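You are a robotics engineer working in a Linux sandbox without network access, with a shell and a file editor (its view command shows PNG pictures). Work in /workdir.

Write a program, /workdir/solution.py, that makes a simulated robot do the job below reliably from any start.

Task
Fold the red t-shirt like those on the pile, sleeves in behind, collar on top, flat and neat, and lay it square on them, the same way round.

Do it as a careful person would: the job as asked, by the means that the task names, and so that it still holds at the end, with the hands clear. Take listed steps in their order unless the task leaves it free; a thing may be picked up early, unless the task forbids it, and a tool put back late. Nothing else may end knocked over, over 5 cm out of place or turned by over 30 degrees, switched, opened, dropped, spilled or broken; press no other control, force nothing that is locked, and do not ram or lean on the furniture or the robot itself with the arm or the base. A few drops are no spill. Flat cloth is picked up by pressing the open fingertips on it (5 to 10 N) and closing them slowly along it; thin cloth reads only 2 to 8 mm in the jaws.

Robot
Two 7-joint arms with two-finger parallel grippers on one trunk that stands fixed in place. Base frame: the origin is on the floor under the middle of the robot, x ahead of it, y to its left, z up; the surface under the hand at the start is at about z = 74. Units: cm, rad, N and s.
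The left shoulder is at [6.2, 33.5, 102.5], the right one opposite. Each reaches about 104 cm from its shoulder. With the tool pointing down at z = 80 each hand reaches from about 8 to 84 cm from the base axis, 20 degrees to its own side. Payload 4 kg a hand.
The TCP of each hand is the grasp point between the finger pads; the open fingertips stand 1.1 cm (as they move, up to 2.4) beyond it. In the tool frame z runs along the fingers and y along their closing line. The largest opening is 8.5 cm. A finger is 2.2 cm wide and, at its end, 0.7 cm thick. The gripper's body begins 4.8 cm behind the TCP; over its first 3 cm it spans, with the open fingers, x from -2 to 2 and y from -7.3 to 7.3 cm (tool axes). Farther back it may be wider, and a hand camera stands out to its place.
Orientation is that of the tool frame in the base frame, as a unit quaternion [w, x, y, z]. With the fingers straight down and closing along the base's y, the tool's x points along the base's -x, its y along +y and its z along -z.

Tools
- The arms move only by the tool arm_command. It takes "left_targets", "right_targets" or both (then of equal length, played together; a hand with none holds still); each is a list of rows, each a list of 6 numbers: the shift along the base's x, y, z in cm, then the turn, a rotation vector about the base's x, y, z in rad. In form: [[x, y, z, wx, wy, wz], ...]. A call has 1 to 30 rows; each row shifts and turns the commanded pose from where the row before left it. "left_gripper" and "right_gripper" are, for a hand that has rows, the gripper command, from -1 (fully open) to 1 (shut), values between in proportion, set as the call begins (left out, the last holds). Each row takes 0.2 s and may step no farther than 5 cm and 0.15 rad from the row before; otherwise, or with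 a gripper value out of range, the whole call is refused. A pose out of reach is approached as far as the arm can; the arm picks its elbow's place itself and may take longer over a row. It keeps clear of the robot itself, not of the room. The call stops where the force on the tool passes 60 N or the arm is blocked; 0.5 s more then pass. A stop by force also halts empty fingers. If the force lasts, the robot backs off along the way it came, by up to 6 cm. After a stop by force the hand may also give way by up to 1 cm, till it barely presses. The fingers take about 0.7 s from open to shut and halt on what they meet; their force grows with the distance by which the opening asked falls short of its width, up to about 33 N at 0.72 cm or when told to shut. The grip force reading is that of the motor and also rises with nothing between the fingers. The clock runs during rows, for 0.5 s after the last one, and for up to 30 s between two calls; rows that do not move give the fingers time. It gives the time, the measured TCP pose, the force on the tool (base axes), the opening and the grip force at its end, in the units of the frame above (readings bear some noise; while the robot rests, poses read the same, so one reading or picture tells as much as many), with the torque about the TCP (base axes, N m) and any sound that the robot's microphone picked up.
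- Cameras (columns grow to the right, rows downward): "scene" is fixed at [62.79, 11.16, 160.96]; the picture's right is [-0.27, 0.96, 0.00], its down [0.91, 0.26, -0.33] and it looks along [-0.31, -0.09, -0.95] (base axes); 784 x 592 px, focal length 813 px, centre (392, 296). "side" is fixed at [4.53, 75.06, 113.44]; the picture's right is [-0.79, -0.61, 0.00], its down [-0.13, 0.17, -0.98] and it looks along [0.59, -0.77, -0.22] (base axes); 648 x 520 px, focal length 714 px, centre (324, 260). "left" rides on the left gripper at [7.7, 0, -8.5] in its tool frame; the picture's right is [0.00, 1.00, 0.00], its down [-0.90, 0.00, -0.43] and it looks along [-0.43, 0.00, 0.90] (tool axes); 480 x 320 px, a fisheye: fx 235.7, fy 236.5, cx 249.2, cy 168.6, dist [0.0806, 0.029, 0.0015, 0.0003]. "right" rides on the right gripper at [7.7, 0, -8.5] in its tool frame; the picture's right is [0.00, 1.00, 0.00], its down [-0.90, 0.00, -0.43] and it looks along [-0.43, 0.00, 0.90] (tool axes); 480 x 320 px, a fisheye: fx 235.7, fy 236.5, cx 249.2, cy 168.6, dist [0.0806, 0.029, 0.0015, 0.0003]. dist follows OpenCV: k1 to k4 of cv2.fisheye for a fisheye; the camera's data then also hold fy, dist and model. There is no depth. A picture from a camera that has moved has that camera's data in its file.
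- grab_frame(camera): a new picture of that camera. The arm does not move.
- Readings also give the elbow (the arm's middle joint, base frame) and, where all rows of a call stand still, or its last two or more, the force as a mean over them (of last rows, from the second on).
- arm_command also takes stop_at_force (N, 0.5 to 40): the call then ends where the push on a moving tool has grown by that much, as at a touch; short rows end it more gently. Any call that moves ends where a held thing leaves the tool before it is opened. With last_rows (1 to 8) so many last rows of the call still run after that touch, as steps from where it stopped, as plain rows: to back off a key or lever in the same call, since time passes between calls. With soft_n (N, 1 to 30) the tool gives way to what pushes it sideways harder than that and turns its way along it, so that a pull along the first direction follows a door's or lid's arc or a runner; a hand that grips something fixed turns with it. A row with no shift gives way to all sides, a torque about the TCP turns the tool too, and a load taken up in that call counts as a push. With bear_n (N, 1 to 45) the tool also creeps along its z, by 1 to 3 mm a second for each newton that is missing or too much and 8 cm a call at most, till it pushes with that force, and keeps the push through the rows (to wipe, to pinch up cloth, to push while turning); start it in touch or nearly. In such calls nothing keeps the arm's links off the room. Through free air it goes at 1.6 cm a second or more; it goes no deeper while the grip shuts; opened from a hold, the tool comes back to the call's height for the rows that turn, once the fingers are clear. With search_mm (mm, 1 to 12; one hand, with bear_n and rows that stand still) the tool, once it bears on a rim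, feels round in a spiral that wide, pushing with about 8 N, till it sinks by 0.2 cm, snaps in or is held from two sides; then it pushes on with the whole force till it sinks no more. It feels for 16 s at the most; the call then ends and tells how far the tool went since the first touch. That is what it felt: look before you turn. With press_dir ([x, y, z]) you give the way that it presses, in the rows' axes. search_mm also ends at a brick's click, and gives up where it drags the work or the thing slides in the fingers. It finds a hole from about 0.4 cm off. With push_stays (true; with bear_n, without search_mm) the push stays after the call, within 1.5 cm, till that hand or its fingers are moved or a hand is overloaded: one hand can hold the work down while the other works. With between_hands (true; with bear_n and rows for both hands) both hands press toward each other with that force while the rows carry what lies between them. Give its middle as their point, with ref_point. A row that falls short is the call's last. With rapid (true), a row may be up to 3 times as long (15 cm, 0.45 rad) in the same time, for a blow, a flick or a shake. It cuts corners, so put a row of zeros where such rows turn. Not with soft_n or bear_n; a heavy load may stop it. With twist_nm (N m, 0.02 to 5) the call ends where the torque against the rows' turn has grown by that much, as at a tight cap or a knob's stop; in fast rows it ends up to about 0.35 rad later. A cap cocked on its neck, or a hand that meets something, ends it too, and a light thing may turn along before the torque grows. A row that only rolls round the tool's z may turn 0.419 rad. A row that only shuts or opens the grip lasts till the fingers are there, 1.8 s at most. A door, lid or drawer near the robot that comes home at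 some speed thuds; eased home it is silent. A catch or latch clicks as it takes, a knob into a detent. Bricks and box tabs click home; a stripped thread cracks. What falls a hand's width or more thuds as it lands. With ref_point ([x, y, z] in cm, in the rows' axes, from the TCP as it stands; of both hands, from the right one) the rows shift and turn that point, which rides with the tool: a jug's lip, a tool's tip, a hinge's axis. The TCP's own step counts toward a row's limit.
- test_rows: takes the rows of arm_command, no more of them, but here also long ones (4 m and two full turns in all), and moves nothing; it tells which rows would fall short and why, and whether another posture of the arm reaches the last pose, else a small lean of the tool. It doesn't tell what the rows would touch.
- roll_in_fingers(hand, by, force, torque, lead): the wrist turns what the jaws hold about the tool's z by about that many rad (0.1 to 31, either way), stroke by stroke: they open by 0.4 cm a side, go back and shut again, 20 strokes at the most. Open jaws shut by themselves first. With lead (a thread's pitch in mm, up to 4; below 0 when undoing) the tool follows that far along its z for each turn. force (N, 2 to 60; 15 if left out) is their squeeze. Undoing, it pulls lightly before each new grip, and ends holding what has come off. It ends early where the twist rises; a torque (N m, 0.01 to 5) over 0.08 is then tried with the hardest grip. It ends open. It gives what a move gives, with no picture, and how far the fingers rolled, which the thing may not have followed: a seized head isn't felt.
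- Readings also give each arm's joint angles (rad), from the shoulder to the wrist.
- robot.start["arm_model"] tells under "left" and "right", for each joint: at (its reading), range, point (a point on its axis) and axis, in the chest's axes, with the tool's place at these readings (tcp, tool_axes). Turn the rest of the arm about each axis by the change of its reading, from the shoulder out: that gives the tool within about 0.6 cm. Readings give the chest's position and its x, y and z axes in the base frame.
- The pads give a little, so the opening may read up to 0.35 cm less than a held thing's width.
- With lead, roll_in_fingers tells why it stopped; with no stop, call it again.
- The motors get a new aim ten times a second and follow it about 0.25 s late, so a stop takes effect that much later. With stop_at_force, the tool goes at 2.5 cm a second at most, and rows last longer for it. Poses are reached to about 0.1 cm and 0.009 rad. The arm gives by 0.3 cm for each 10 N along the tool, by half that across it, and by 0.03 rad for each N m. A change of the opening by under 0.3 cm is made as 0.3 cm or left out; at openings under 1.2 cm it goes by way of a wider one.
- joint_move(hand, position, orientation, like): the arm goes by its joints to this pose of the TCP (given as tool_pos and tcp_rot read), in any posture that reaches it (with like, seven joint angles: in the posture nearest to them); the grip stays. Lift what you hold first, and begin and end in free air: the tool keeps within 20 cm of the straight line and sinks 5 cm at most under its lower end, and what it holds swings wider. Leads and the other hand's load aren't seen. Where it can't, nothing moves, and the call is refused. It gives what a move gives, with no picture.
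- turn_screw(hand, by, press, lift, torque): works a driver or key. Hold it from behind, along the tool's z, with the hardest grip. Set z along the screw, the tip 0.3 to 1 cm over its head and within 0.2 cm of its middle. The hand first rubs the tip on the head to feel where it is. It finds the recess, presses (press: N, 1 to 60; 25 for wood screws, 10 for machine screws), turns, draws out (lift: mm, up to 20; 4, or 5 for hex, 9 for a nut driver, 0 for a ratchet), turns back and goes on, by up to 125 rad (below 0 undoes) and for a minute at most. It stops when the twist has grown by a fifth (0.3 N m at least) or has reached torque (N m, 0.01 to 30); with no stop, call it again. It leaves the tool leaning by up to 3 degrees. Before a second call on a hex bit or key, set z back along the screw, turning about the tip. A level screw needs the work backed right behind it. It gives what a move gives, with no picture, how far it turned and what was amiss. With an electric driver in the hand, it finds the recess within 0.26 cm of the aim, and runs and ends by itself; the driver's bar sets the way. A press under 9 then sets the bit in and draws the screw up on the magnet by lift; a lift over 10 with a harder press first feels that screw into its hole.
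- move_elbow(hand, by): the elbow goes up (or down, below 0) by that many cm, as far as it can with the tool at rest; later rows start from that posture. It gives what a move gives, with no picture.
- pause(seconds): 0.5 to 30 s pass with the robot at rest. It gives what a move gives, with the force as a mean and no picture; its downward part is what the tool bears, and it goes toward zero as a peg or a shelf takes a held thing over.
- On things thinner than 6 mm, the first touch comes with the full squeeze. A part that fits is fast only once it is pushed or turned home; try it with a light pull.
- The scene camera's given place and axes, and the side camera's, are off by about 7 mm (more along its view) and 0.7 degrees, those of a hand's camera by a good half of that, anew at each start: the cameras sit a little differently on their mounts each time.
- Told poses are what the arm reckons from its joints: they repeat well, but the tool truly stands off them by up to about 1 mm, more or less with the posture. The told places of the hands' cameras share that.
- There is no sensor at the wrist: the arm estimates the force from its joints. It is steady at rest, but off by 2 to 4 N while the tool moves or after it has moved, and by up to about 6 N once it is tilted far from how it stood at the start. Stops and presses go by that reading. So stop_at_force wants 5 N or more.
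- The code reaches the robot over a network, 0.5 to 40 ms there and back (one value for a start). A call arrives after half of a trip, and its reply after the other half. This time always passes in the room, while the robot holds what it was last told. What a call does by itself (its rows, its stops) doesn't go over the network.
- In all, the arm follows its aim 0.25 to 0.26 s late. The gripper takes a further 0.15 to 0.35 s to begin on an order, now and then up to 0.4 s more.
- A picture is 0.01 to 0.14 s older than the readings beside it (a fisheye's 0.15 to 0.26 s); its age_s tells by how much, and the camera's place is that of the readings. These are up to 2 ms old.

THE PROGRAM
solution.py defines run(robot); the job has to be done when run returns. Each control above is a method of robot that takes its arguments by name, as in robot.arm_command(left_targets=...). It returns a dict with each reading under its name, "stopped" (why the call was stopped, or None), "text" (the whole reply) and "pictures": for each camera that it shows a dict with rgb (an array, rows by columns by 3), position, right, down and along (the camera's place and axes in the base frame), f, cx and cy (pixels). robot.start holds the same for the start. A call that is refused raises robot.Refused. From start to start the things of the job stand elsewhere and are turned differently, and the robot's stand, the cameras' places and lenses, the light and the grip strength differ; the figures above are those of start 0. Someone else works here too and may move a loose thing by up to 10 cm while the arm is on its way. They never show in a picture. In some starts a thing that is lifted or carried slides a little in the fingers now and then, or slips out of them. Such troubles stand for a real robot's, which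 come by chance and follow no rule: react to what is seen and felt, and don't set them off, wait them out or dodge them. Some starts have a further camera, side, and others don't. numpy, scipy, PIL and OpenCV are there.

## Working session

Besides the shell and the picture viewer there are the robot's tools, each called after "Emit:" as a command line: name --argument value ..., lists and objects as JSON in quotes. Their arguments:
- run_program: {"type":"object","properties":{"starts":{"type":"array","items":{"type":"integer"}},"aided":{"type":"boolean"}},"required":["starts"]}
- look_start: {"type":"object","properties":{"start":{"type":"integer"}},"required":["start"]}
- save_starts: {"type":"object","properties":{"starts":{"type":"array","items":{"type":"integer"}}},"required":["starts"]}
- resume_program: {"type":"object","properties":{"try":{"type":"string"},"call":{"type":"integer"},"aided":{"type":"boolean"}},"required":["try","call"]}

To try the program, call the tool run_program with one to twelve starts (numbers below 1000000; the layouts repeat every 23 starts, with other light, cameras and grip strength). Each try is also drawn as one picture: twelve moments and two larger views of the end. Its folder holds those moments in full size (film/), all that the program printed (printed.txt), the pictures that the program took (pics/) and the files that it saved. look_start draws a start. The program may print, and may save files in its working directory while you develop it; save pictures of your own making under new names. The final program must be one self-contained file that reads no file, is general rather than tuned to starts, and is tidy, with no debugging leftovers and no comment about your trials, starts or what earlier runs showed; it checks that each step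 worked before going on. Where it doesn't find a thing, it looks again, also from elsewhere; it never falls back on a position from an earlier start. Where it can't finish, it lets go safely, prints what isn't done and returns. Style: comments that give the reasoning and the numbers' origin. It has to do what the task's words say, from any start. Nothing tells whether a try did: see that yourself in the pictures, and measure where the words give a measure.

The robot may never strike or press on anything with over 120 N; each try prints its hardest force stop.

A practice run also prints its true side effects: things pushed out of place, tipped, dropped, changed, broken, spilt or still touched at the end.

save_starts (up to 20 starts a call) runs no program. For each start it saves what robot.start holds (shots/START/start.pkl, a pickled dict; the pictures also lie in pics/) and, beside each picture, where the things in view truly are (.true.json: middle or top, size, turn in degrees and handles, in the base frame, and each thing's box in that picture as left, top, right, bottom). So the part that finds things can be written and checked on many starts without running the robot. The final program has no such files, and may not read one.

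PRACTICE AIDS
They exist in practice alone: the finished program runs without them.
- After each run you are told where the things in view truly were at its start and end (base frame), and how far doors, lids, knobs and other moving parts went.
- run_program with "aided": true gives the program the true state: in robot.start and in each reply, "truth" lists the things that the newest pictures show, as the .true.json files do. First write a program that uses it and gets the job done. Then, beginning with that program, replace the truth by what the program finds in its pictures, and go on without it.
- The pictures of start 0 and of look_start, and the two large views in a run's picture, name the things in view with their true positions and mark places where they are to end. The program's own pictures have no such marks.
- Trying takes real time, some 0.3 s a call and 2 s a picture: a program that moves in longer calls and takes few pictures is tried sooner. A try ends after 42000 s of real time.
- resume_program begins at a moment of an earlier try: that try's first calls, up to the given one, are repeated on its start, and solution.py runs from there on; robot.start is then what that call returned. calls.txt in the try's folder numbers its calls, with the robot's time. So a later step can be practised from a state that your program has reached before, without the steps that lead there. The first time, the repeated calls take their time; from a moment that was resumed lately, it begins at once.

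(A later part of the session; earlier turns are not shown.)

```bash
cd /workdir; sed -n 420,820p w/c_job.py
```

```text
    def span(self):
        return length(self.arms.aim[LEFT][:3] - self.arms.aim[RIGHT][:3])

    def toward(self, frame, share):
        """A frame part of the way from between the hands to another one."""
        here = self.between()
        return here + share * np.r_[frame[:2] - here[:2], wrap(frame[2] - here[2])]

    def let_go(self, hands=HANDS):
        aims = self.arms.aim
        self.arms.move({h: [in_air(h, aims[h][:2], aims[h][2] + up, aims[h][3], aims[h][4:]) for up in (0, 3, 12)]
                        for h in hands}, opening=PINCH_OPENING + 0.5)

    def wipe_off(self, ways, far):
        """Opens the fingers and slides them on along {hand: direction} before they lift, so that
        the rear finger strokes down the edge that the pinch has turned up."""
        aims = self.arms.aim
        self.arms.move({h: [aims[h]] for h in ways}, opening=3.0)
        self.arms.move({h: [in_air(h, aims[h][:2] + on * far * unit(way), aims[h][2] + up, aims[h][3], aims[h][4:])
                            for on, up in ((0.45, 0), (1, 0.4), (1.1, 4), (0.8, 11))] for h, way in ways.items()})

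    def put_down(self):
        """Whatever went wrong: lays what hangs from the hands on the free table, and lets go."""
        aims = self.arms.aim
        laden = [hand for hand in HANDS if self.arms.holds(hand) and aims[hand][2] > self.table_z + 8]
        empty = [hand for hand in HANDS if hand not in laden]
        if empty:
            with suppress(Mishap):
                self.let_go(empty)
                self.arms.move({hand: [self.parked(hand)] for hand in empty})
        if laden:
            shift = self.place[:2] - np.mean([aims[hand][:2] for hand in laden], 0)
            with suppress(Mishap):
                self.arms.move({h: [in_air(h, aims[h][:2] + shift, z, aims[h][3]) for z in (aims[h][2], self.table_z + 6)]
                                for h in laden})
            with suppress(Mishap):
                self.let_go(laden)

    def clear_pile(self):
        """Takes the shirt off the pile if a failed step has left it there, and looks at the pile anew."""
        shirt = self.look_at_shirt(self.shirt.middle, self.pile_top - self.table_z)
        xy = shirt.view.xy.reshape(-1, 2)
        overlap = np.minimum(shirt.depth(xy), -self.pile.distance(xy))
        if overlap.max() > 1.5:
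            point = xy[np.argmax(overlap)]
            hand = nearer_hand(point)
            self.pinch({hand: (point, bearing(hand, point) + np.pi / 2)}, level=self.pile_top - self.table_z + 0.4)
            self.lead({hand: [in_air(hand, point, self.table_z + z, self.arms.aim[hand][3]) for z in (15, 42)]})
            self.put_down()
            self.look_at_shirt(self.place[:2])
        self.look_at_pile(self.pile.place[:2])

    # ------------------------------------------------------------ opening the heap

    def outermost_tip(self):
        """The corner that sticks out most; of about equal ones the nearest to the pile, so that the
        shirt is drawn away from it."""
        corners = self.shirt.outline[self.shirt.corners(0.4)]
        require(len(corners), "the shirt shows no corner")
        out = length(corners - self.shirt.middle) - 100 * (self.pile.distance(corners) < 3)
        corners = corners[out > out.max() - 1.5]
        return corners[np.argmin(self.pile.distance(corners))]

    def draw_out(self, tip):
        """Lifts the shirt by a tip and draws it out along the table. The left hand then holds that
        tip and the right one the far end: both are corners of the shirt."""
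        place, (point, closing) = self.place, self.tip_grip(tip, 2.2)
        # The left hand pinches surely as far as 92 cm from its shoulder.
        hand = LEFT if length(point - SHOULDER[LEFT][:2]) < 92 else RIGHT
        self.arms.move({OTHER[hand]: [self.parked(OTHER[hand])]})
        self.pinch({hand: (point, closing)})
        # Hanging by a corner the shirt is up to 47 cm long.
        stops = [(point, 22), (placed(place, (-6, -22)), 47), (placed(place, (-6, 14)), 10)]
        headings = np.linspace(self.arms.aim[hand][3], place[2], 3)
        path = [in_air(hand, xy, self.table_z + z, heading) for (xy, z), heading in zip(stops, headings)]
        self.lead({hand: [raised(self.arms.aim[hand], 3)] + path})
        held, end = placed(place, [(-6, 21), (-8, -17)])
        if hand == LEFT:
            out = bearing(RIGHT, end)
            shots = self.pictures({LEFT: in_air(LEFT, held, self.table_z + 10, place[2]),
                                   RIGHT: self.eye(RIGHT, end - 7 * unit(out), 24, end, out)}, [RIGHT])
            shirt, grips = TopView(shots, end, 26, self.table_z + 0.4).red(), {}
            require(shirt is not None, "the shirt's far end is not in sight")
            self.shirt = shirt
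        else:
            self.lead({RIGHT: [in_air(RIGHT, held, self.table_z + 1.5, place[2])]})
            self.let_go([RIGHT])
            outline = self.look_at_shirt((held + end) / 2).outline
            grips = {LEFT: self.tip_grip(outline[np.argmax(length(outline - end))])}
        outline = self.shirt.outline
        self.pinch({**grips, RIGHT: self.tip_grip(outline[np.argmax(length(outline - held))])})

    def lay_by_corners(self, way):
        """Lifts the shirt by the two corners in hand and lays it down away from the robot (way 1)
        or toward it (-1). Returns where the corners were let go."""
        span = min(self.span() + 0.5, 41)
        top, low, end = (ahead_of(self.place, way * u) for u in (-19, 11, 16))
        self.lead(self.course([(self.toward(top, 0.3), span - 2, 18), (top, span, 36), (low, span, 6), (end, span, 1.5)]))
        held = {hand: self.arms.aim[hand][:2] for hand in HANDS}
        self.let_go()
        self.look_at_shirt(self.place[:2])
        return held

    def lay_again(self, tips, way):
        """Takes the shirt by {hand: corner} and lays it down anew."""
        self.place = self.planner.best_place(
            [(-16 * way, -16), (18 * way, -24), (18 * way, 24), (-16 * way, 19)],
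            lambda p: side_by_side(p, 16 * way, 20) + side_by_side(p, -12 * way, 14) + side_by_side(p, -19 * way, 20, 36))
        self.pinch({hand: self.tip_grip(point) for hand, point in tips.items()})
        return self.lay_by_corners(way)

    def open_out(self):
        """Spreads the shirt by two of its corners till its hem lies free, and returns the hem."""
        self.place = self.planner.best_place(
            [(-19, -20), (18, -23), (19, 23), (-16, 20)],
            lambda p: side_by_side(p, 16, 20) + side_by_side(p, -7, 17) + side_by_side(p, -19, 20, 36),
            lambda p: strain({LEFT: posture(LEFT, placed(p, (15, 21))), RIGHT: posture(RIGHT, placed(p, (-14, -10)))}))
        self.draw_out(self.outermost_tip())
        held = self.lay_by_corners(1)
        hem = find_hem(self.shirt, self.place[2])
        for _ in range(2):
            if hem is not None:
                break
            # The hands had opposite corners. The left one keeps its own, and the right one takes
            # the corner that hung lowest: held by two neighbours the shirt hangs spread.
            corners = self.shirt.outline[self.shirt.corners()]
            fresh = corners[np.min([length(corners - point) for point in held.values()], 0) > 10]
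            require(len(fresh), "the shirt shows no free corner")
            low = np.abs(seen_from(self.place, fresh)[:, 0] - seen_from(self.place, held[LEFT])[0])
            tips = {LEFT: corners[np.argmin(length(corners - held[LEFT]))],
                    RIGHT: fresh[np.argmax(low + 0.5 * length(fresh - held[LEFT]))]}
            require(strain_at(tips) < 60, "the shirt's corners are out of reach")
            held = self.lay_again(tips, -1)
            hem = find_hem(self.shirt, self.place[2] + np.pi)
        require(hem is not None, "the hem did not come free")
        return hem

    # ------------------------------------------------------------ laying flat

    def lay_by_hem(self, hem):
        """Hangs the shirt by its hem and lays it away from the robot. Its collar is dragged the
        last 8 cm, which pulls it smooth."""
        self.place = self.planner.best_place(
            mirrored([(HALF + 2, 16), (0, 17), (-10, 22), (-HALF - 4, 14)]),
            lambda p: side_by_side(p, 20, 13.5, 1) + side_by_side(p, -28, 13.5, 44),
            lambda p: least(self.planner.fold_costs(p, [])))
        corners = shared_out(hem)
        along = angle(corners[LEFT] - corners[RIGHT])
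        self.pinch({hand: (self.shirt.inside_of(corner, 2.4)[0], along) for hand, corner in corners.items()},
                   later=dict.fromkeys(HANDS, 0.6 * wrap(self.place[2] + np.pi / 2 - along)))
        span = self.span() + np.clip((27 - self.span()) / 2, 0, 1)
        top, low, end = (ahead_of(self.place, u) for u in (-28, 16.5, 20))
        self.lead(self.course([(self.toward(top, 0.02), span - 0.5, 3), (self.toward(top, 0.5), span - 0.5, 30),
                               (top, span, 44), (low, span, 3.5), (end, span, 1.2)]))
        self.let_go()

    def locate(self):
        """Finds the shirt's place from its hem, its neck and its sides. Returns the mean misfit."""
        shirt, parts = self.look_at_shirt(self.place[:2], 0.7 if self.folded else 0.4), []
        for side in (1, -1):
            wide = self.pile.wide / 2 + 0.2 if side in self.folded else SHIRT_WIDTH / 2
            own = [[(HALF, 0), (HALF, wide - 1)], [(1.2 - HALF, 6.4), (-HALF, 5.3), (1.1 - HALF, 0)]]
            if side not in self.folded:
                own += [[(HALF, wide), (-2, wide)], [(3.7 - HALF, 12), (1.2 - HALF, 6.4)]]
            elif len(self.folded) == 2:
                own += [[(HALF, wide), (3 - HALF, wide)]]
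            parts += [along_line(np.array(part) * (1, side), 1.0) for part in own]
        self.place, misfit = shirt.fit(np.vstack(parts), np.r_[shirt.middle, self.place[2]], 6, 0.25)
        return misfit

    def edge_at(self, u, side):
        """How far the shirt reaches to one side of its axis, at u."""
        middle = placed(self.place, (u, 0))
        return length(self.shirt.edge(middle, unit(self.place[2] + side * np.pi / 2)) - middle)

    def side_tips(self, side):
        """The hem's corner and the sleeve's tip on one side."""
        own = seen_from(self.place, self.shirt.outline)
        return self.shirt.outline[[np.argmax(own @ (1, side)), np.argmax(np.where(own[:, 0] < 0, own @ (-0.4, side), -99))]]

    def neckline(self):
        """How clearly a close look shows the front's deep neckline: 6 or more on the front, 4.5 at most on the back."""
        neck = placed(self.place, (3 - HALF, 0))
        view = TopView(self.from_above(neck, 12, (0,)), neck, 13, self.table_z + 0.4, 0.1)
        return find_neck(view, ahead_of(self.place, -HALF) + (0, 0, np.pi))[1]

    def turn_over(self):
        """Takes the shirt by one side and lays it on its other face. Returns the hem."""
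        tips = min((shared_out(self.side_tips(side)) for side in (1, -1)), key=strain_at)
        hands = np.r_[tips[LEFT], angle(tips[LEFT] - tips[RIGHT]) - np.pi / 2]
        self.lay_again(tips, int(np.sign(seen_from(hands, self.place[:2])[0])))
        hem = find_hem(self.shirt)
        require(hem is not None, "the hem did not come free")
        return hem

    def lay_flat(self, hem):
        """Lays the shirt flat on its face."""
        self.taken = []
        for _ in range(4):
            self.lay_by_hem(hem)
            misfit = self.locate()
            # A pleat along the body takes up at least 3 cm of its width.
            if misfit > 0.9 or min(self.edge_at(u, 1) + self.edge_at(u, -1) for u in (18, 12, 6, 0)) < SHIRT_WIDTH - 3.5:
                hem = [self.side_tips(side)[0] for side in (1, -1)]
            elif self.neckline() > 5.2:
                hem = self.turn_over()
            else:
                return
        raise Mishap("the shirt does not lie flat")

    def check_shirt(self):
        """Finds the shirt's place. It must lie straight, and what is folded in must have stayed so."""
        require(self.locate() < 0.9, "the shirt lies askew")
        for side in self.folded:
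            edges = np.array([self.edge_at(u, side) for u in (19, 10, 0, -10, -16)]) - self.pile.wide / 2
            require(-2 < edges.min() and edges.max() < 3.2, "a side fold is not straight")

    # ------------------------------------------------------------ folding

    def fold_over(self, ends, arcs, fullness):
        """Swings each hand over an arc of the given height to its end pose. The lower `fullness`
        is, the more steeply the arc rises and falls."""
        paths = {hand: [] for hand in ends}
        for hand, end in ends.items():
            start = self.arms.aim[hand]
            for turn in np.linspace(0, np.pi, 7)[1:]:
                pose = start + (end - start) * (1 - np.cos(turn)) / 2
                paths[hand].append(in_air(hand, pose[:2], pose[2] + arcs[hand] * abs(np.sin(turn)) ** fullness, pose[3], pose[4:]))
        self.lead(paths)

    def take_side(self):
        """Takes a cuff and a hem corner and draws the shirt that way, which unrolls the other sleeve.
        From the second time on, the side in hand is then folded in."""
        side, draw, at_cuff, slant = cheapest(self.planner.fold_costs(self.place[None], self.taken))
        if not (draw or self.taken):
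            self.taken.append(side)
            return
        place, at_hem, outward = self.place, OTHER[at_cuff], self.place[2] + side * np.pi / 2
        near_corner = self.side_tips(side)[0] - 2.2 * (unit(place[2]) + unit(outward))
        grips = {at_cuff: self.edge_grip(placed(place, (CUFF_AT, side * 13)), outward - side * CUFF_SLANT),
                 at_hem: self.edge_grip(near_corner, outward - side * slant, 0.5 + np.sin(2 * slant))}
        # In a fold a slanting edge comes to lie in its mirror image, and the hand has to turn with it.
        turns = {at_cuff: 2 * side * CUFF_SLANT, at_hem: 2 * side * slant} if self.taken else dict.fromkeys(HANDS, 0)
        self.pinch(grips, roll=0.08, level=-0.05, later={hand: turn / 2 for hand, turn in turns.items()})
        if draw:
            aims = self.arms.aim
            self.lead({h: [in_air(h, aims[h][:2] + share * draw * unit(outward), aims[h][2] + 1.5, aims[h][3], aims[h][4:])
                           for share in (0, 0.5, 1)] for h in HANDS})
            self.place = np.r_[place[:2] + draw * unit(outward), place[2]]
        if self.taken:
            # What the inner finger stood on goes to its mirror image.
            held = {hand: seen_from(place, xy + PINCH_OPENING / 2 * unit(inward)) for hand, (xy, inward) in grips.items()}
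            self.fold_side(side, held, turns)
        self.wipe_off({hand: inward + (turns[hand] if self.taken else np.pi) for hand, (_, inward) in grips.items()},
                      SIDE_WIPE if self.taken else WIPE)
        self.taken.append(side)

    def fold_side(self, side, held, turns):
        """Lays the points (u, v) in hand over onto the shirt's back, leaving it as wide as the pile."""
        line, ends, arcs = self.pile.wide / 2 + LINE, {}, {}
        for hand, (u, v) in held.items():
            # The fold's bend uses up a little cloth. The second sleeve comes to lie on the first one.
            slack, height = (HEM_SLACK, 1.4) if u > 0 else (CUFF_SLACK, 2.0 if self.folded else 1.3)
            target = placed(self.place, (u, side * (2 * line + slack) - v))
            # The wrist turns 3 rad either way at most.
            heading = np.clip(self.arms.aim[hand][3] + turns[hand], bearing(hand, target) - 2.75, bearing(hand, target) + 2.75)
            ends[hand] = in_air(hand, target, self.table_z + height, heading)
            arcs[hand] = 0.6 + CUFF_ARC * (abs(v) - line)
        self.fold_over(ends, arcs, 0.8)

    def fold_in_half(self):
        """Lays the shoulders on the hem, leaving the shirt as long as the pile."""
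        place, crease, ends = self.place, self.pile.long + CREASE - HALF, {}
        grips = {hand: self.edge_grip(placed(place, (-10, side * (self.edge_at(-16, side) - 1.6))), place[2] + np.pi, 0.7)
                 for hand, side in SIDE.items()}
        # Where the halves will be taken, their side edges have to lie on each other.
        upper, lower = ((self.edge_at(u, 1) - self.edge_at(u, -1)) / 2 for u in (-12, 16))
        # The hands are only 15 cm apart: they lean away from each other, and turn their cameras outward if they can.
        self.pinch(grips, HALF_OPENING, roll=HALF_ROLL, apart=0.2, level=HALF_LEVEL, later={hand: -1.6 * side for hand, side in SIDE.items()})
        for hand, (xy, _) in grips.items():
            pose, u = self.arms.aim[hand], seen_from(place, xy)[0]
            end = placed(np.r_[pose[:2], place[2]], (2 * (crease - u) - HALF_OPENING / 2, np.clip(lower - upper, -1, 1)))
            ends[hand] = in_air(hand, end, self.table_z + 2.4, pose[3], -0.2 * SIDE[hand] * unit(place[2] + np.pi / 2))
        self.fold_over(ends, dict.fromkeys(HANDS, HALF_ARC), 0.5)
        self.wipe_off(dict.fromkeys(HANDS, place[2]), WIPE)
        self.place = ahead_of(place, crease + self.pile.long / 2)

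    def check_packet(self):
        """Finds the folded shirt's box, which must be like the pile's. It is widest 1.5 cm up."""
        self.look_at_pile(self.pile.place[:2])
        shirt = self.look_at_shirt(self.place[:2], 1.5, spread=0)
        own = seen_from(self.place, shirt.outline)
        guess = np.r_[placed(self.place, (own.min(0) + own.max(0)) / 2), self.place[2]]
        self.place, misfit = shirt.fit(folded_outline(*np.ptp(own, axis=0)), guess, 2, 0.15)
        own = seen_from(self.place, shirt.outline)
        self.packet = Box(self.place, *np.ptp(own, axis=0))
        require(misfit < 0.65, "the folded shirt is not square")
        require(-1.3 < self.packet.long - self.pile.long < 3.4 and -1.3 < self.packet.wide - self.pile.wide < 3.4,
                "the folded shirt is not of the pile's size")

    def lay_on_pile(self):
        """Takes both halves by their side edges, just behind the hem, and lays them on the pile fold first."""
        place, long, top, target = self.place, self.packet.long, self.pile_top - self.table_z, self.pile.place
        far = OTHER[nearer_hand(target[:2])]
        # The lower half is what the upper one and the fold's bend (1.3 cm) leave of the shirt.
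        us = np.arange(SHIRT_LENGTH - self.pile.long - CREASE - 1.3 - 2.8 - long / 2, -1, -0.25)
        # For a pile at the end of one arm's reach, the hands take hold nearer to the fold.
        arms = placed(target, [(u, SIDE[far] * (self.packet.wide / 2 - 1.5)) for u in us]) - SHOULDER[far][:2]
        best = np.argmin(np.maximum(length(arms), FARTHEST))
        target = target - np.r_[np.clip(length(arms[best]) - FARTHEST, 0, 1) * unit(angle(arms[best])), 0]
        grips = {hand: self.edge_grip(placed(place, (us[best], 0)), place[2] + side * np.pi / 2, SIDE_OPENING / 2 - 0.7)
                 for hand, side in SIDE.items()}
        self.pinch(grips, SIDE_OPENING, roll=SIDE_ROLL, scoop=SCOOP, level=-0.35,
                   later=dict.fromkeys(HANDS, 0.7 * wrap(target[2] - place[2])))
        held, span, hang = self.between(), self.span() + 0.8, us[best] + long / 2
        goal = np.r_[placed(target, seen_from(place, held[:2])), target[2] + held[2] - place[2]]
        leans = {hand: seen_from(held * (0, 0, 1), self.arms.aim[hand][4:]) + (PITCH, 0) for hand in HANDS}
        up = [(ahead_of(held, -back), span, z) for back, z in ((0.3, 3), (0.25 * hang, 0.7 * hang), (0.5 * hang, top + hang + 2))]
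        self.lead(self.course(up, leans))
        self.lead(self.course([(ahead_of(goal, -0.75 * hang), span, top + hang + 2)], leans))
        # The fold touches down first and is dragged into place. The last stretch is straight
        # down, with the collar's end tipped up, or that end would be rolled under.
        down = ((0.72 * hang, hang - 1), (0.35 * hang, 0.6 * hang), (3, 7), (0.2, 4.5), (0.1, 1.4))
        self.lead(self.course([(ahead_of(goal, -back), span, top + z) for back, z in down], leans))
        self.wipe_off({hand: goal[2] + side * np.pi / 2 for hand, side in SIDE.items()}, WIPE)

    def check_result(self):
        """The shirt must cover the pile, with each of its edges near the pile's."""
        pile = self.pile
        view = TopView(self.from_above(pile.place[:2], 34, (-4, 4), (1.4, -1.4)), pile.place[:2], 30, self.pile_top + 1.5)
        shirt = view.red()
        require(shirt is not None and shirt.whole(), "the shirt is not on the pile")
        self.shirt = shirt
        own = seen_from(pile.place, shirt.outline)
        # The pile's rounded edges make its box read 0.5 cm small all round.
        beyond = np.array([-own.min(0), own.max(0)]) - (pile.long / 2 + 0.5, pile.wide / 2 + 0.5)
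        require(np.abs(beyond).max() < 2.5, "the shirt does not lie square on the pile")
        require(view.shape(view.merged(self.like_pile) > 0.5, thinnest=1.5) is None, "the pile is not covered")

    def persist(self, check, step):
        """Looks, and does a step; again if the fingers did not find the cloth."""
        for _ in range(3):
            check()
            try:
                return step()
            except Missed:
                self.put_down()
        raise Mishap("the fingers keep missing the cloth")

    def attempt(self):
        if self.pile is None:
            self.get_bearings()
        else:
            self.clear_pile()
        hem = find_hem(self.look_at_shirt(self.shirt.middle))
        if hem is None or strain_at(shared_out(hem)) > 20:
            hem = self.open_out()
        self.lay_flat(hem)
        for step in [self.take_side] * len(DRAWS) + [self.fold_in_half]:
            self.persist(self.check_shirt, step)
        self.persist(self.check_packet, self.lay_on_pile)
        self.check_result()


ATTEMPTS = 6


def run(robot):
    job = Job(robot)
    for _ in range(ATTEMPTS):
        try:
            job.attempt()
            print("Done: the red shirt lies folded on the pile.")
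            break
        except Mishap as mishap:
            print("Not done yet:", mishap)
        finally:
            job.put_down()
    else:
        print("Giving up: the red shirt does not lie folded neatly on the pile.")
```

```bash
cd /workdir; cat w/b_vision.py; cat w/build.sh; cat w/x_log.py; cat w/x_var.py; cat w/x_b8.py
```

```text
# ---------------------------------------------------------------- seeing

CAMERA_AXES = ("right", "down", "along")


def resample(shot, points):
    """A fisheye picture's colours at these points, and how well it sees each (0: not at all)."""
    rays = (points - shot["position"]).astype(np.float32)
    x, y, z = (rays @ np.float32(shot[axis]) for axis in CAMERA_AXES)
    off_axis = np.hypot(x, y) + 1e-6
    theta = np.arctan2(off_axis, z)
    scale = theta * np.polyval(np.r_[shot["dist"][::-1], 1].astype(np.float32), theta ** 2) / off_axis
    col = np.float32(shot["cx"] + shot["f"] * scale * x)
    row = np.float32(shot["cy"] + shot["fy"] * scale * y)
    rgb = cv2.remap(np.ascontiguousarray(shot["rgb"][..., :3]), col, row, cv2.INTER_LINEAR)
    # The hand's own fingers fill the picture from 25 rows under its centre on.
    border = np.minimum(np.minimum(col, shot["rgb"].shape[1] - 1 - col), np.minimum(row, shot["cy"] + 22 - row))
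    distance = length(rays)
    weight = np.clip(border / 12, 0, 1) * (rays[..., 2] / distance) ** 4 * (30 / distance) ** 2
    for centre, radius in shot["balls"]:
        to_ball = np.float32(centre - shot["position"])
        nearest = np.clip(rays @ to_ball / distance, 0, distance)
        weight[to_ball @ to_ball - 2 * nearest * (rays @ to_ball) / distance + nearest ** 2 < radius ** 2] = 0
    return rgb, weight


def chroma(rgb):
    """log(R/G) and log(G/B): these stay the same in light and shade."""
    return -np.diff(np.log(np.float32(rgb) + 4), axis=-1)


def redness(rgb):
    """1 for the shirt, 0 for all else. log(RB/G^2) is about 0.6 for red and 0 or less for wood."""
    tint = chroma(rgb)
    return np.clip((np.minimum(tint[..., 0] - tint[..., 1], tint[..., 0] - 0.2) - 0.1) / 0.3, 0, 1)


def disc(radius):
    return cv2.getStructuringElement(cv2.MORPH_ELLIPSE, (2 * int(radius) + 1,) * 2)


def remounted(shot, error):
    """The picture's data with the camera shifted (cm) and turned (rad) along its own axes."""
    axes = np.array([shot[name] for name in CAMERA_AXES])
    turned = Rotation.from_rotvec(error[3:] @ axes).apply(axes)
    return dict(shot, position=shot["position"] + error[:3] @ axes, **dict(zip(CAMERA_AXES, turned)))


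def mount_errors(shots, points, bare, cell):
    """The error of each hand camera's mount: that which makes the grain of the bare table fall
    on the same places in all pictures. Least squares, from coarse to fine."""
    expected = np.tile([0.4, 0.4, 0.4, 0.006, 0.006, 0.006], 2)     # 4 mm and 0.35 degrees
    errors = np.zeros(12)
    for blur in np.array([0.8, 0.8, 0.8, 0.5, 0.5, 0.5, 0.3, 0.3, 0.3]) / cell:
        grains, weights, slopes = [], [], []
        for shot in shots:
            own = slice(0, 6) if shot["hand"] == LEFT else slice(6, 12)
            shot = remounted(shot, errors[own])
            rgb, weight = resample(shot, points)
            light, valid = np.log(rgb.sum(-1, dtype=np.float32) + 30), np.float32(bare & (weight > 0))
            fine, coarse = (cv2.GaussianBlur(light * valid, (0, 0), s) / (cv2.GaussianBlur(valid, (0, 0), s) + 1e-6)
                            for s in (blur, 2 * blur))
            grain, weight = fine - coarse, np.sqrt(weight) * cv2.erode(valid, disc(3 * blur))
            # How the grain at each point changes if the ray to it shifts or turns with the camera.
            rays, (dx, dy) = (points - shot["position"])[::2, ::2], np.array(np.gradient(grain, cell))[:, ::2, ::2]
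            change = np.dstack([-dx, -dy, (dx * rays[..., 0] + dy * rays[..., 1]) / rays[..., 2]])
            axes = np.array([shot[name] for name in CAMERA_AXES])
            slope = np.zeros(dx.shape + (12,))
            slope[..., own] = np.dstack([change @ axes.T, np.cross(rays, change) @ axes.T])
            grains.append(grain[::2, ::2, None]), weights.append(weight[::2, ::2, None]), slopes.append(slope)
        weights = np.array(weights)
        both = np.concatenate([slopes, grains], -1)
        both -= (both * weights).sum(0) / (weights.sum(0) + 1e-9)
        # Shadows and glints differ between the pictures, and count less.
        rows = (both * np.sqrt(weights / (1 + (both[..., 12:] / 0.01) ** 2)))[weights[..., 0] > 0] / 0.05
        normal = rows.T @ rows
        errors -= np.linalg.solve(normal[:12, :12] + np.diag(expected ** -2.0), normal[:12, 12] + errors / expected ** 2)
    return {LEFT: errors[:6], RIGHT: errors[6:]}


class TopView:
    """Several pictures thrown onto the level z and merged, as if seen from straight above."""

    def __init__(self, shots, centre, half, z, cell=0.2):
        self.cell, self.z, self.origin = cell, z, np.asarray(centre[:2], float) - half
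        steps = np.arange(0, 2 * half, cell)
        self.xy = self.origin + lattice(steps, steps)
        points = np.dstack([self.xy, np.full(self.xy.shape[:2], z)])
        self.layers = [resample(shot, points) for shot in shots]
        self.weight = sum(weight for _, weight in self.layers)

    def merged(self, score):
        return sum(score(rgb) * weight for rgb, weight in self.layers) / (self.weight + 1e-9)

    def at(self, image, points):
        """The image's values at points of the base frame."""
        index = np.rint((np.asarray(points) - self.origin) / self.cell).astype(int)
        index = np.clip(index, 0, image.shape[0] - 1)
        return image[index[..., 0], index[..., 1]]

    def shape(self, mask, thinnest=0.4):
        """The largest patch of a mask, or None if there is none."""
        mask = cv2.morphologyEx(np.uint8(mask), cv2.MORPH_OPEN, disc(thinnest / self.cell))
        contours, _ = cv2.findContours(mask, cv2.RETR_EXTERNAL, cv2.CHAIN_APPROX_NONE)
        contour = max(contours, key=cv2.contourArea, default=None)
        if contour is None or cv2.contourArea(contour) * self.cell ** 2 < 40:
            return None
        return Shape(self, contour)

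    def red(self):
        return self.shape(self.merged(redness) > 0.5)


class Shape:
    """A patch on a top view, with its outline running anticlockwise in steps of STEP."""

    STEP = 0.5

    def __init__(self, view, contour):
        self.view = view
        self.mask = cv2.drawContours(np.zeros(view.weight.shape, np.uint8), [contour], 0, 1, -1)
        self.area = self.mask.sum() * view.cell ** 2
        self.middle = view.xy[self.mask > 0].mean(0)
        inner, outer = (cv2.distanceTransform(m, cv2.DIST_L2, 5) for m in (self.mask, 1 - self.mask))
        self.signed = (inner - outer - (self.mask - 0.5)) * view.cell
        points = view.origin + contour[:, 0, ::-1] * view.cell
        if cv2.contourArea(np.float32(points), True) < 0:
            points = points[::-1]
        points = sum(np.roll(points, k, 0) for k in range(-2, 3)) / 5
        self.outline = along_line(np.vstack([points, points[:1]]), self.STEP)

    def depth(self, points):
        """How far inside the outline the points lie (below 0: outside)."""
        return self.view.at(self.signed, points)

    def whole(self):
        """Whether the pictures show all round the patch."""
        unseen = np.pad(self.view.weight[1:-1, 1:-1] <= 0, 1, constant_values=True)
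        return not (unseen & (self.signed > -1)).any()

    def edge(self, start, direction):
        """The point where a ray from inside leaves the patch."""
        ray = start + np.arange(0, 60, 0.1)[:, None] * direction
        return ray[np.argmax(self.depth(ray) < 0)]

    def corners(self, least=0.8):
        """Indices of the outline's points where it turns by over `least` rad within 3.5 cm."""
        k = int(3.5 / self.STEP)
        turn = wrap(angle(np.roll(self.outline, -k, 0) - self.outline)
                    - angle(self.outline - np.roll(self.outline, k, 0)))
        around = np.max([np.roll(turn, shift) for shift in range(-k, k + 1)], 0)
        return np.flatnonzero((turn >= around) & (turn > least))

    def inside_of(self, tip, by):
        """The point `by` in from a tip, toward the middle of the cloth round it, and that direction."""
        near = tip + lattice(*[np.arange(-4, 4.1, 0.25)] * 2).reshape(-1, 2)
        near = near[(length(near - tip) < 4) & (self.depth(near) > 0)]
        inward = angle(near.mean(0) - tip)
        return tip + by * unit(inward), inward

    def fit(self, border, place, shift, turn):
        """The place, near the given one, that lays the border on the outline, and the mean misfit."""
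        for _ in range(4):
            steps = np.linspace(-1, 1, 13)
            grid = np.stack(np.meshgrid(shift * steps, shift * steps, turn * steps), -1).reshape(-1, 3)
            points = placed((place + grid)[:, None], border)
            # Beyond 2 cm a point belongs to some other edge, and must not pull.
            misfit = np.minimum(np.abs(self.depth(points)), 2).mean(1) + 1e-3 * length(grid[:, :2])
            place = place + grid[np.argmin(misfit)]
            shift, turn = shift / 3, turn / 3
        return place, misfit.min()


class Box:
    """A rectangle on the table: its place (middle and direction) and size."""

    def __init__(self, place, long, wide):
        self.place, self.long, self.wide = place, long, wide

    def distance(self, points):
        """How far points lie outside it (below 0: inside)."""
        beyond = np.abs(seen_from(self.place, points)) - (self.long / 2, self.wide / 2)
        return length(np.maximum(beyond, 0)) + np.minimum(beyond.max(-1), 0)


def find_table_and_pile(view, shirt):
    """The table top as a Box, and the patch on it that is neither wood nor red (or None)."""
    tint = np.dstack([view.merged(lambda rgb: chroma(rgb)[..., k]) for k in (0, 1)])
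    wood = np.median(tint[(length(view.xy - shirt.middle) < 35) & (view.weight > 0)], axis=0)
    warmth = tint @ wood / (wood @ wood)
    light = view.merged(lambda rgb: np.log(rgb.sum(-1) + 30.0))
    dyed = (length(tint - warmth[..., None].clip(0, 1) * wood) > 0.3) & (view.weight > 0)
    plain = (view.weight > 0) & (cv2.dilate(np.uint8(dyed), disc(3 / view.cell)) == 0)
    # Going out from the shirt in each direction, the table ends at the first long straight line
    # across which colour and brightness jump: by 0.4 or more, where planks and shadows give 0.25.
    out, across, turns = np.arange(4, 120, 0.5), np.arange(-30, 30.1, 2), np.radians(np.arange(360))
    edges = []
    for turn in turns:
        points = placed(np.r_[shirt.middle, turn], lattice(out, across))
        warm, bright, known = (view.at(image, points) for image in (warmth, light, plain))
        jump = (warm[:-4] - warm[4:] + np.abs(bright[:-4] - bright[4:])) * (known[:-4] & known[4:])
        line = np.percentile(jump, 40, axis=1)
        first = np.argmax(line >= min(0.35, 0.9 * line.max()))
        at = first + np.argmax(line[first:first + 5])
        edges.append((out[at + 2], np.minimum(jump[at], 1).mean()) if line[at] > 0.15 else (out[-1], 0))
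    edges = np.array(edges).reshape(4, 90, 2)
    best = np.argmax(edges[..., 1].sum(0))
    ahead, left, behind, right = edges[:, best, 0]
    middle = placed(np.r_[shirt.middle, turns[best]], ((ahead - behind) / 2, (left - right) / 2))
    table = Box(np.r_[middle, turns[best]], ahead + behind, left + right)
    other = (length(tint - wood) > 0.3) & (view.weight > 0) & (table.distance(view.xy) < -2) & (shirt.signed < -1)
    return table, view.shape(other & dyed, thinnest=4) or view.shape(other, thinnest=6)


def folded_outline(long, wide):
    """A folded shirt round its middle. The shoulders slope by 2 cm and the neck dips by 1.1."""
    u, v = long / 2, wide / 2
    half = [(-u, 0), (0.5 - u, v - 1.2), (2 - u, v - 0.6), (u - 2, v), (u - 1, 6.2), (u, 5.1), (u - 0.8, 2.8), (u - 1.1, 0)]
    return along_line(half + [(a, -b) for a, b in half[-2::-1]], 0.7)


class Folded(Box):
    """The box of a folded shirt, directed toward its collar."""

    def __init__(self, shape):
        self.shape = shape
        square = np.radians(cv2.minAreaRect(np.float32(shape.outline))[2])
        fits = []
        for turn in square + np.arange(4) * np.pi / 2:
            place = np.r_[shape.middle, wrap(turn)]
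            own = seen_from(place, shape.outline)
            place[:2] = placed(place, (own.min(0) + own.max(0)) / 2)
            size = np.ptp(own, axis=0)
            fits.append((*shape.fit(folded_outline(*size), place, 1.0, 0.1), size))
        fits.sort(key=lambda fit: fit[1])
        self.place, self.misfit, (self.long, self.wide) = fits[0]
        self.sure = fits[1][1] / fits[0][1]


# The red shirt laid flat, measured in pictures of it.
SHIRT_LENGTH = 43.0     # hem to the collar's tips
SHIRT_WIDTH = 30.5


def find_hem(shirt, toward_collar=None):
    """The hem's left and right corner if it lies free: a straight edge of the shirt's width
    between two corners, with cloth behind it and none beside it. Otherwise None."""
    best, outline = (1.7, None), shirt.outline
    corners = shirt.corners(0.6)
    for i in corners:
        for j in corners:
            span = length(outline[j] - outline[i])
            count = (j - i) % len(outline)
            if not 23 < span < 34 or count * shirt.STEP > 1.25 * span:
                continue
            place = np.r_[outline[j], angle(outline[j] - outline[i]) + np.pi / 2]
            bow = np.abs(seen_from(place, np.roll(outline, -i, 0)[:count])[:, 0]).max()
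            behind = shirt.depth(placed(place, lattice(np.arange(3, 14), np.linspace(3, span - 3, 12)))) > 0
            beside = shirt.depth(placed(place, lattice(np.arange(0, 7), [-6, -4, span + 4, span + 6]))) > 0
            doubt = bow / 3 + 8 * (1 - behind.mean()) + 3 * beside.mean() + abs(span - SHIRT_WIDTH + 1) / 5
            if toward_collar is not None:
                doubt += 0.6 * abs(wrap(place[2] - toward_collar))
            if doubt < best[0]:
                best = (doubt, (outline[i], outline[j]))
    return best[1]


def seam_strength(view, curve, places):
    """For each place of a curve, how much darker the cloth is on it than 0.6 cm to either side."""
    brightness = cv2.GaussianBlur(view.merged(lambda rgb: np.log(rgb.sum(-1) + 12.0)), (0, 0), 0.15 / view.cell)
    normal = unit(angle(np.gradient(curve, axis=0)) + np.pi / 2)
    on, inner, outer = (view.at(brightness, placed(places[:, None], curve + k * normal)) for k in (0, -0.6, 0.6))
    return np.clip(np.minimum(inner, outer) - on, -0.04, 0.04).mean(1)


def find_neck(view, guess):
    """The front neckline's place (midway between the collar's tips) near a guess, and how
    clearly it stands out from the plain cloth, in standard deviations."""
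    arc = np.linspace(-1.25, 1.25, 31)
    curve = np.stack([-5.6 * np.cos(arc), 5.7 * np.sin(arc)], -1)
    grid = np.stack(np.meshgrid(np.arange(-2.5, 2.6, 0.2), np.arange(-4, 4.1, 0.2), [0]), -1).reshape(-1, 3)
    places = np.c_[placed(guess, grid[:, :2]), guess[2] + grid[:, 2]]
    strength = seam_strength(view, curve, places)
    spread = 1.5 * np.median(np.abs(strength - np.median(strength)))
    return places[np.argmax(strength)], (strength.max() - np.median(strength)) / spread

#!/bin/bash
# build.sh minutes extra-files...
m=$1; shift
cd /workdir/w; cat a_motion.py b_vision.py c_job.py x_log.py "$@" > /workdir/solution.py
echo "DEADLINE=$(( $(date +%s) + m*60 ))" >> /workdir/solution.py

# ======== development logging
import time, traceback, json
_log=open('log.txt','a'); _n=[0]; _truth={}; _t0=time.time()
def LOG(*a):
    _log.write(' '.join(str(np.round(x,2).tolist()) if isinstance(x,(np.ndarray,float,np.floating)) else str(x) for x in a)+'\n'); _log.flush()
def DRAW(name,view,shape=None,pts=(),lines=()):
    im=sum(rgb*w[...,None] for rgb,w in view.layers)/(view.weight[...,None]+1e-9)
    im=np.ascontiguousarray(np.uint8(im)[::-1,::-1,::-1]); n=im.shape[0]
    px=lambda p: tuple(int(round(v)) for v in (n-1-(np.asarray(p)[:2]-view.origin)/view.cell)[::-1])
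    for sh in ([] if shape is None else shape if isinstance(shape,list) else [shape]):
        for p in sh.outline[::2]: cv2.circle(im,px(p),0,(0,255,255),-1)
    for p in pts: cv2.circle(im,px(p),3,(255,0,0),1)
    for l in lines:
        for p in l: cv2.circle(im,px(p),0,(255,255,255),-1)
    _n[0]+=1; cv2.imwrite('d%02d_%s.png'%(_n[0],name),im)
def _wrap(cls,name,before=None,after=None):
    f=getattr(cls,name)
    def g(self,*a,**k):
        if before: before(self,*a,**k)
        r=f(self,*a,**k)
        if after: after(self,r,*a,**k)
        return r
    setattr(cls,name,g)
def _red():
    t=_truth.get('red'); return '' if not t else 'TRUTH c%s n%s open %s top %s'%(t['own_corners'],t['neck'],t['lies_open'],t['top_z'])
def SCENE(s,name):
    for cam in ('scene','side'):
        if cam in s.arms.robot.start['pictures']:
            im=s.arms.robot.grab_frame(camera=cam)['pictures'][cam]['rgb']; _n[0]+=1; cv2.imwrite('d%02d_%s_%s.jpg'%(_n[0],name,cam),np.ascontiguousarray(im[...,2::-1]))
_stage=['']; SOFT=()
def HOOK(s,n,m):
    r=s.arms.robot.r
    if n in type(r).__dict__: getattr(r,n)(m,s)
def _begin(m):
    def f(s,*a,**k):
        _stage[0]=m; LOG('##',m,'t',s.arms.reading['time'],'real',round(time.time()-_t0)); HOOK(s,'on_begin',m)
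    return f
for _m in ('survey','clear_pile','draw_out','lay_by_corners','lay_by_hem','turn_over','take_side','fold_in_half','lay_on_pile','check_result','put_down'):
    _wrap(Job,_m,before=_begin(_m),after=(lambda m:lambda s,r,*a,**k:HOOK(s,'on_end',m))(_m))
_wrap(Job,'survey',after=lambda s,r:(DRAW('survey',s.shirt.view,[s.shirt],[r]),LOG('table',s.table.place,s.table.long,s.table.wide)))
_wrap(Job,'feel_height',after=lambda s,r,*a:LOG('height',r,a[0]))
_wrap(Job,'calibrate',after=lambda s,r,*a:LOG('mount',*[s.arms.mount[h]*[1,1,1,57,57,57] for h in HANDS]))
def _pile(s,r,*a):
    p=s.pile; t=_truth.get('teal'); DRAW('pile',p.shape.view,p.shape,lines=[placed(p.place,folded_outline(p.long,p.wide))])
    LOG('pile',p.place,p.long,p.wide,'misfit',p.misfit,'sure',p.sure,*(('err',seen_from(np.r_[t['centre'][:2],np.radians(t['yaw']+90)],p.place[:2]),np.degrees(wrap(p.place[2]-np.radians(t['yaw']+90)))) if t else ()))
_wrap(Job,'look_at_pile',after=_pile)
_wrap(Job,'look_at_shirt',after=lambda s,r,*a,**k:(DRAW('shirt_'+_stage[0],r.view,r),LOG('shirt area',r.area,_red())))
_wrap(Planner,'best_place',after=lambda s,r,c,*steps:LOG('place',r,'cost',s.crowding(r[None],along_line(c+c[:1],7))[0],*[f(r[None])[0] for f in steps]))
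_wrap(Job,'pinch',before=lambda s,g,*a,**k:(DRAW('pinch_'+_stage[0],s.shirt.view,s.shirt,[p for p,_ in g.values()]),LOG('pinch',*[x for h,(p,a) in g.items() for x in (h,p,a)])),
      after=lambda s,r,g,*a,**k:LOG('   got',*[(s.arms.opening(h),s.arms.reading[h+'_gripper_force'],np.round(length(s.arms.aim[h][4:]),2).item()) for h in g]))
def _locate(s,r):
    own=seen_from(s.place,s.shirt.outline)
    LOG('   = place',s.place,'misfit',r,'ends',np.array([own[:,0].min(),own[:,0].max()]),'wide',np.array([own[:,1].max(),own[:,1].min()]),'edges',*[np.array([s.edge_at(u,k) for u in (19,10,0,-5,-10,-16)]).round(1) for k in (1,-1)],_red())
    if _stage[0]!='lay_by_hem': SCENE(s,_stage[0])
_wrap(Job,'locate',after=_locate)
_wrap(Job,'neckline',after=lambda s,r:LOG('   = front',r))
def _packet(s,r):
    LOG('   = packet',s.place,'size',s.packet.long,s.packet.wide,'misfit',s.shirt.fit(folded_outline(s.packet.long,s.packet.wide),s.place,.3,.02)[1],'edges',*[np.array([s.edge_at(u,k) for u in (7,3,0,-7)]).round(1) for k in (1,-1)],_red()); SCENE(s,'packet')
_wrap(Job,'check_packet',after=_packet)
_wrap(Job,'lead',after=lambda s,r,*a:_stage[0] in ('lay_on_pile','take_side','fold_in_half') and (LOG('   led',_red()),SCENE(s,'led_'+_stage[0])))
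def _result(s,r):
    own=seen_from(s.pile.place,s.shirt.outline); LOG('   = result lo',own.min(0),'hi',own.max(0),'pile',np.array([s.pile.long,s.pile.wide])/2,'area',s.shirt.area,_red())
    LOG(json.dumps(_truth)); DRAW('result',s.shirt.view,s.shirt,lines=[placed(s.pile.place,folded_outline(s.pile.long,s.pile.wide))]); SCENE(s,'result')
_wrap(Job,'check_result',after=_result)
_fh=find_hem
def find_hem(*a):
    r=_fh(*a); LOG('hem',None if r is None else np.array(r)); return r
_ch=cheapest
def cheapest(c):
    r=_ch(c); LOG('choice',r,c[r][0]); return r
_rq=require
def require(ok,why):
    if not ok and why in SOFT: LOG('SOFT',why)
    else: _rq(ok,why)
_init=Mishap.__init__
Mishap.__init__=lambda s,*a:(LOG('MISHAP',*a),_init(s,*a))[1]
class _Late(BaseException): pass
class _Spy:
    def __init__(s,robot): s.r=robot; s.start=robot.start; s.Refused=robot.Refused; s.t=robot.start['time']; s.see(robot.start)
    def see(s,r):
        for t in r.get('truth',[]) or []:
            for k in ('red','teal','grey'):
                if k+' t-shirt' in t['name']: _truth[k]=t
    def grab_frame(s,**a):
        r=s.r.grab_frame(**a); s.see(r); return r
    def __getattr__(s,n): return getattr(s.r,n)
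    def joint_move(s,**a):
        r=s.r.joint_move(**a); h=a['hand']; LOG('joint_move',r['time'],r['stopped'],r[h+'_tool_pos'],r[h+'_joint angles']); s.t=r['time']; return r
    def move_elbow(s,**a):
        r=s.r.move_elbow(**a); h=a['hand']; LOG('move_elbow',h,r['time'],r['stopped'],r[h+'_tool_pos'],r[h+'_elbow'],r[h+'_joint angles']); s.t=r['time']; return r
    def arm_command(s,**a):
        if time.time()>DEADLINE: raise _Late()
        t=time.time(); r=s.r.arm_command(**a); hs=[h for h in HANDS if h+'_targets' in a]
        LOG(f"  t={r['time']} dt={r['time']-s.t:.1f} rows={len(a[hs[0]+'_targets'])} real={time.time()-t:.0f}",r['stopped'] or '',*[f"{h[0].upper()} {r[h+'_tool_pos']} F{r[h+'_force']} w={r[h+'_gripper_width']} g={r[h+'_gripper_force']} J{np.round(r[h+'_joint angles'],1).tolist()} E{np.round(r[h+'_elbow']).astype(int).tolist()}".replace(', ',',') for h in hs])
        s.t=r['time']
        for l in r['text'].split('\n'):
            if l and not any(l.startswith(x) for x in ('time','left_','right_','chest','left joints','right joints')): LOG('      !',l)
        if 'out of reach' in r['text']: LOG('      !!',r['text'].replace('\n',' | '))
        return r
_run=run
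def run(robot):
    try:
        spy=_Spy(robot); main(spy)
    except _Late: LOG('LATE'); print('LATE')
    except Exception: LOG(traceback.format_exc()); print(traceback.format_exc()[-400:])
    LOG('END real',round(time.time()-_t0))
def main(robot): _run(robot)

_HEAP={0:53.6,1:65.7,2:62.7,3:51.0,4:65.4,5:59.5,6:56.3,7:62.1,8:49.0,9:63.3,10:41.0,11:56.4,12:52.0,13:67.9,14:57.7,15:59.9,16:48.8,17:60.9,18:62.3,19:63.6,20:66.2,21:52.0,22:68.4}
_PILE={0:(58.7,-20.1),1:(66.9,-8),2:(67.1,-50),3:(47.5,-30.7),4:(57.3,-22.4),5:(51.6,-26.6),6:(48.2,-31.2),7:(61.3,-37.2),8:(47.2,-29.7),9:(53.1,-34.7),10:(53,-47.5),11:(60.3,-34.7),12:(56.6,-53.2),13:(48.9,-61.2),14:(65.1,-16.2),15:(43.6,-25.9),16:(54.8,-57.4),17:(52.3,-29.2),18:(58.9,-37.6),19:(68.7,-0.6),20:(58.5,-35.3),21:(45.1,-38.9),22:(76.6,-31.4)}
def _layout(job):
    return min(_PILE,key=lambda k:np.hypot(*(np.array(_PILE[k])-job.pile.place[:2]))+abs(_HEAP[k]-job.shirt.middle[0])/4)
def _vary(job,r):
    k=_layout(job); v=VARIANTS.get(k,{}); globals().update(v); LOG('layout',k,v)
_wrap(Job,'get_bearings',after=_vary)
SOFT=("the shirt lies askew","a side fold is not straight","the folded shirt is not square","the folded shirt is not of the pile's size","the shirt does not lie square on the pile","the pile is not covered")
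ATTEMPTS=1
VARIANTS={}
_B=dict(SIDE_OPENING=4.6,SCOOP=0.6); _C=dict(SIDE_OPENING=4.2,SCOOP=0.8)
VARIANTS={19:_B,2:_B,3:_B,11:dict(_B,CUFF_ARC=0.55),22:_C,4:_C,10:dict(_C,CUFF_ARC=0.55),16:dict(_C,CUFF_AT=-12.0),0:dict(CUFF_AT=-12.0)}
```

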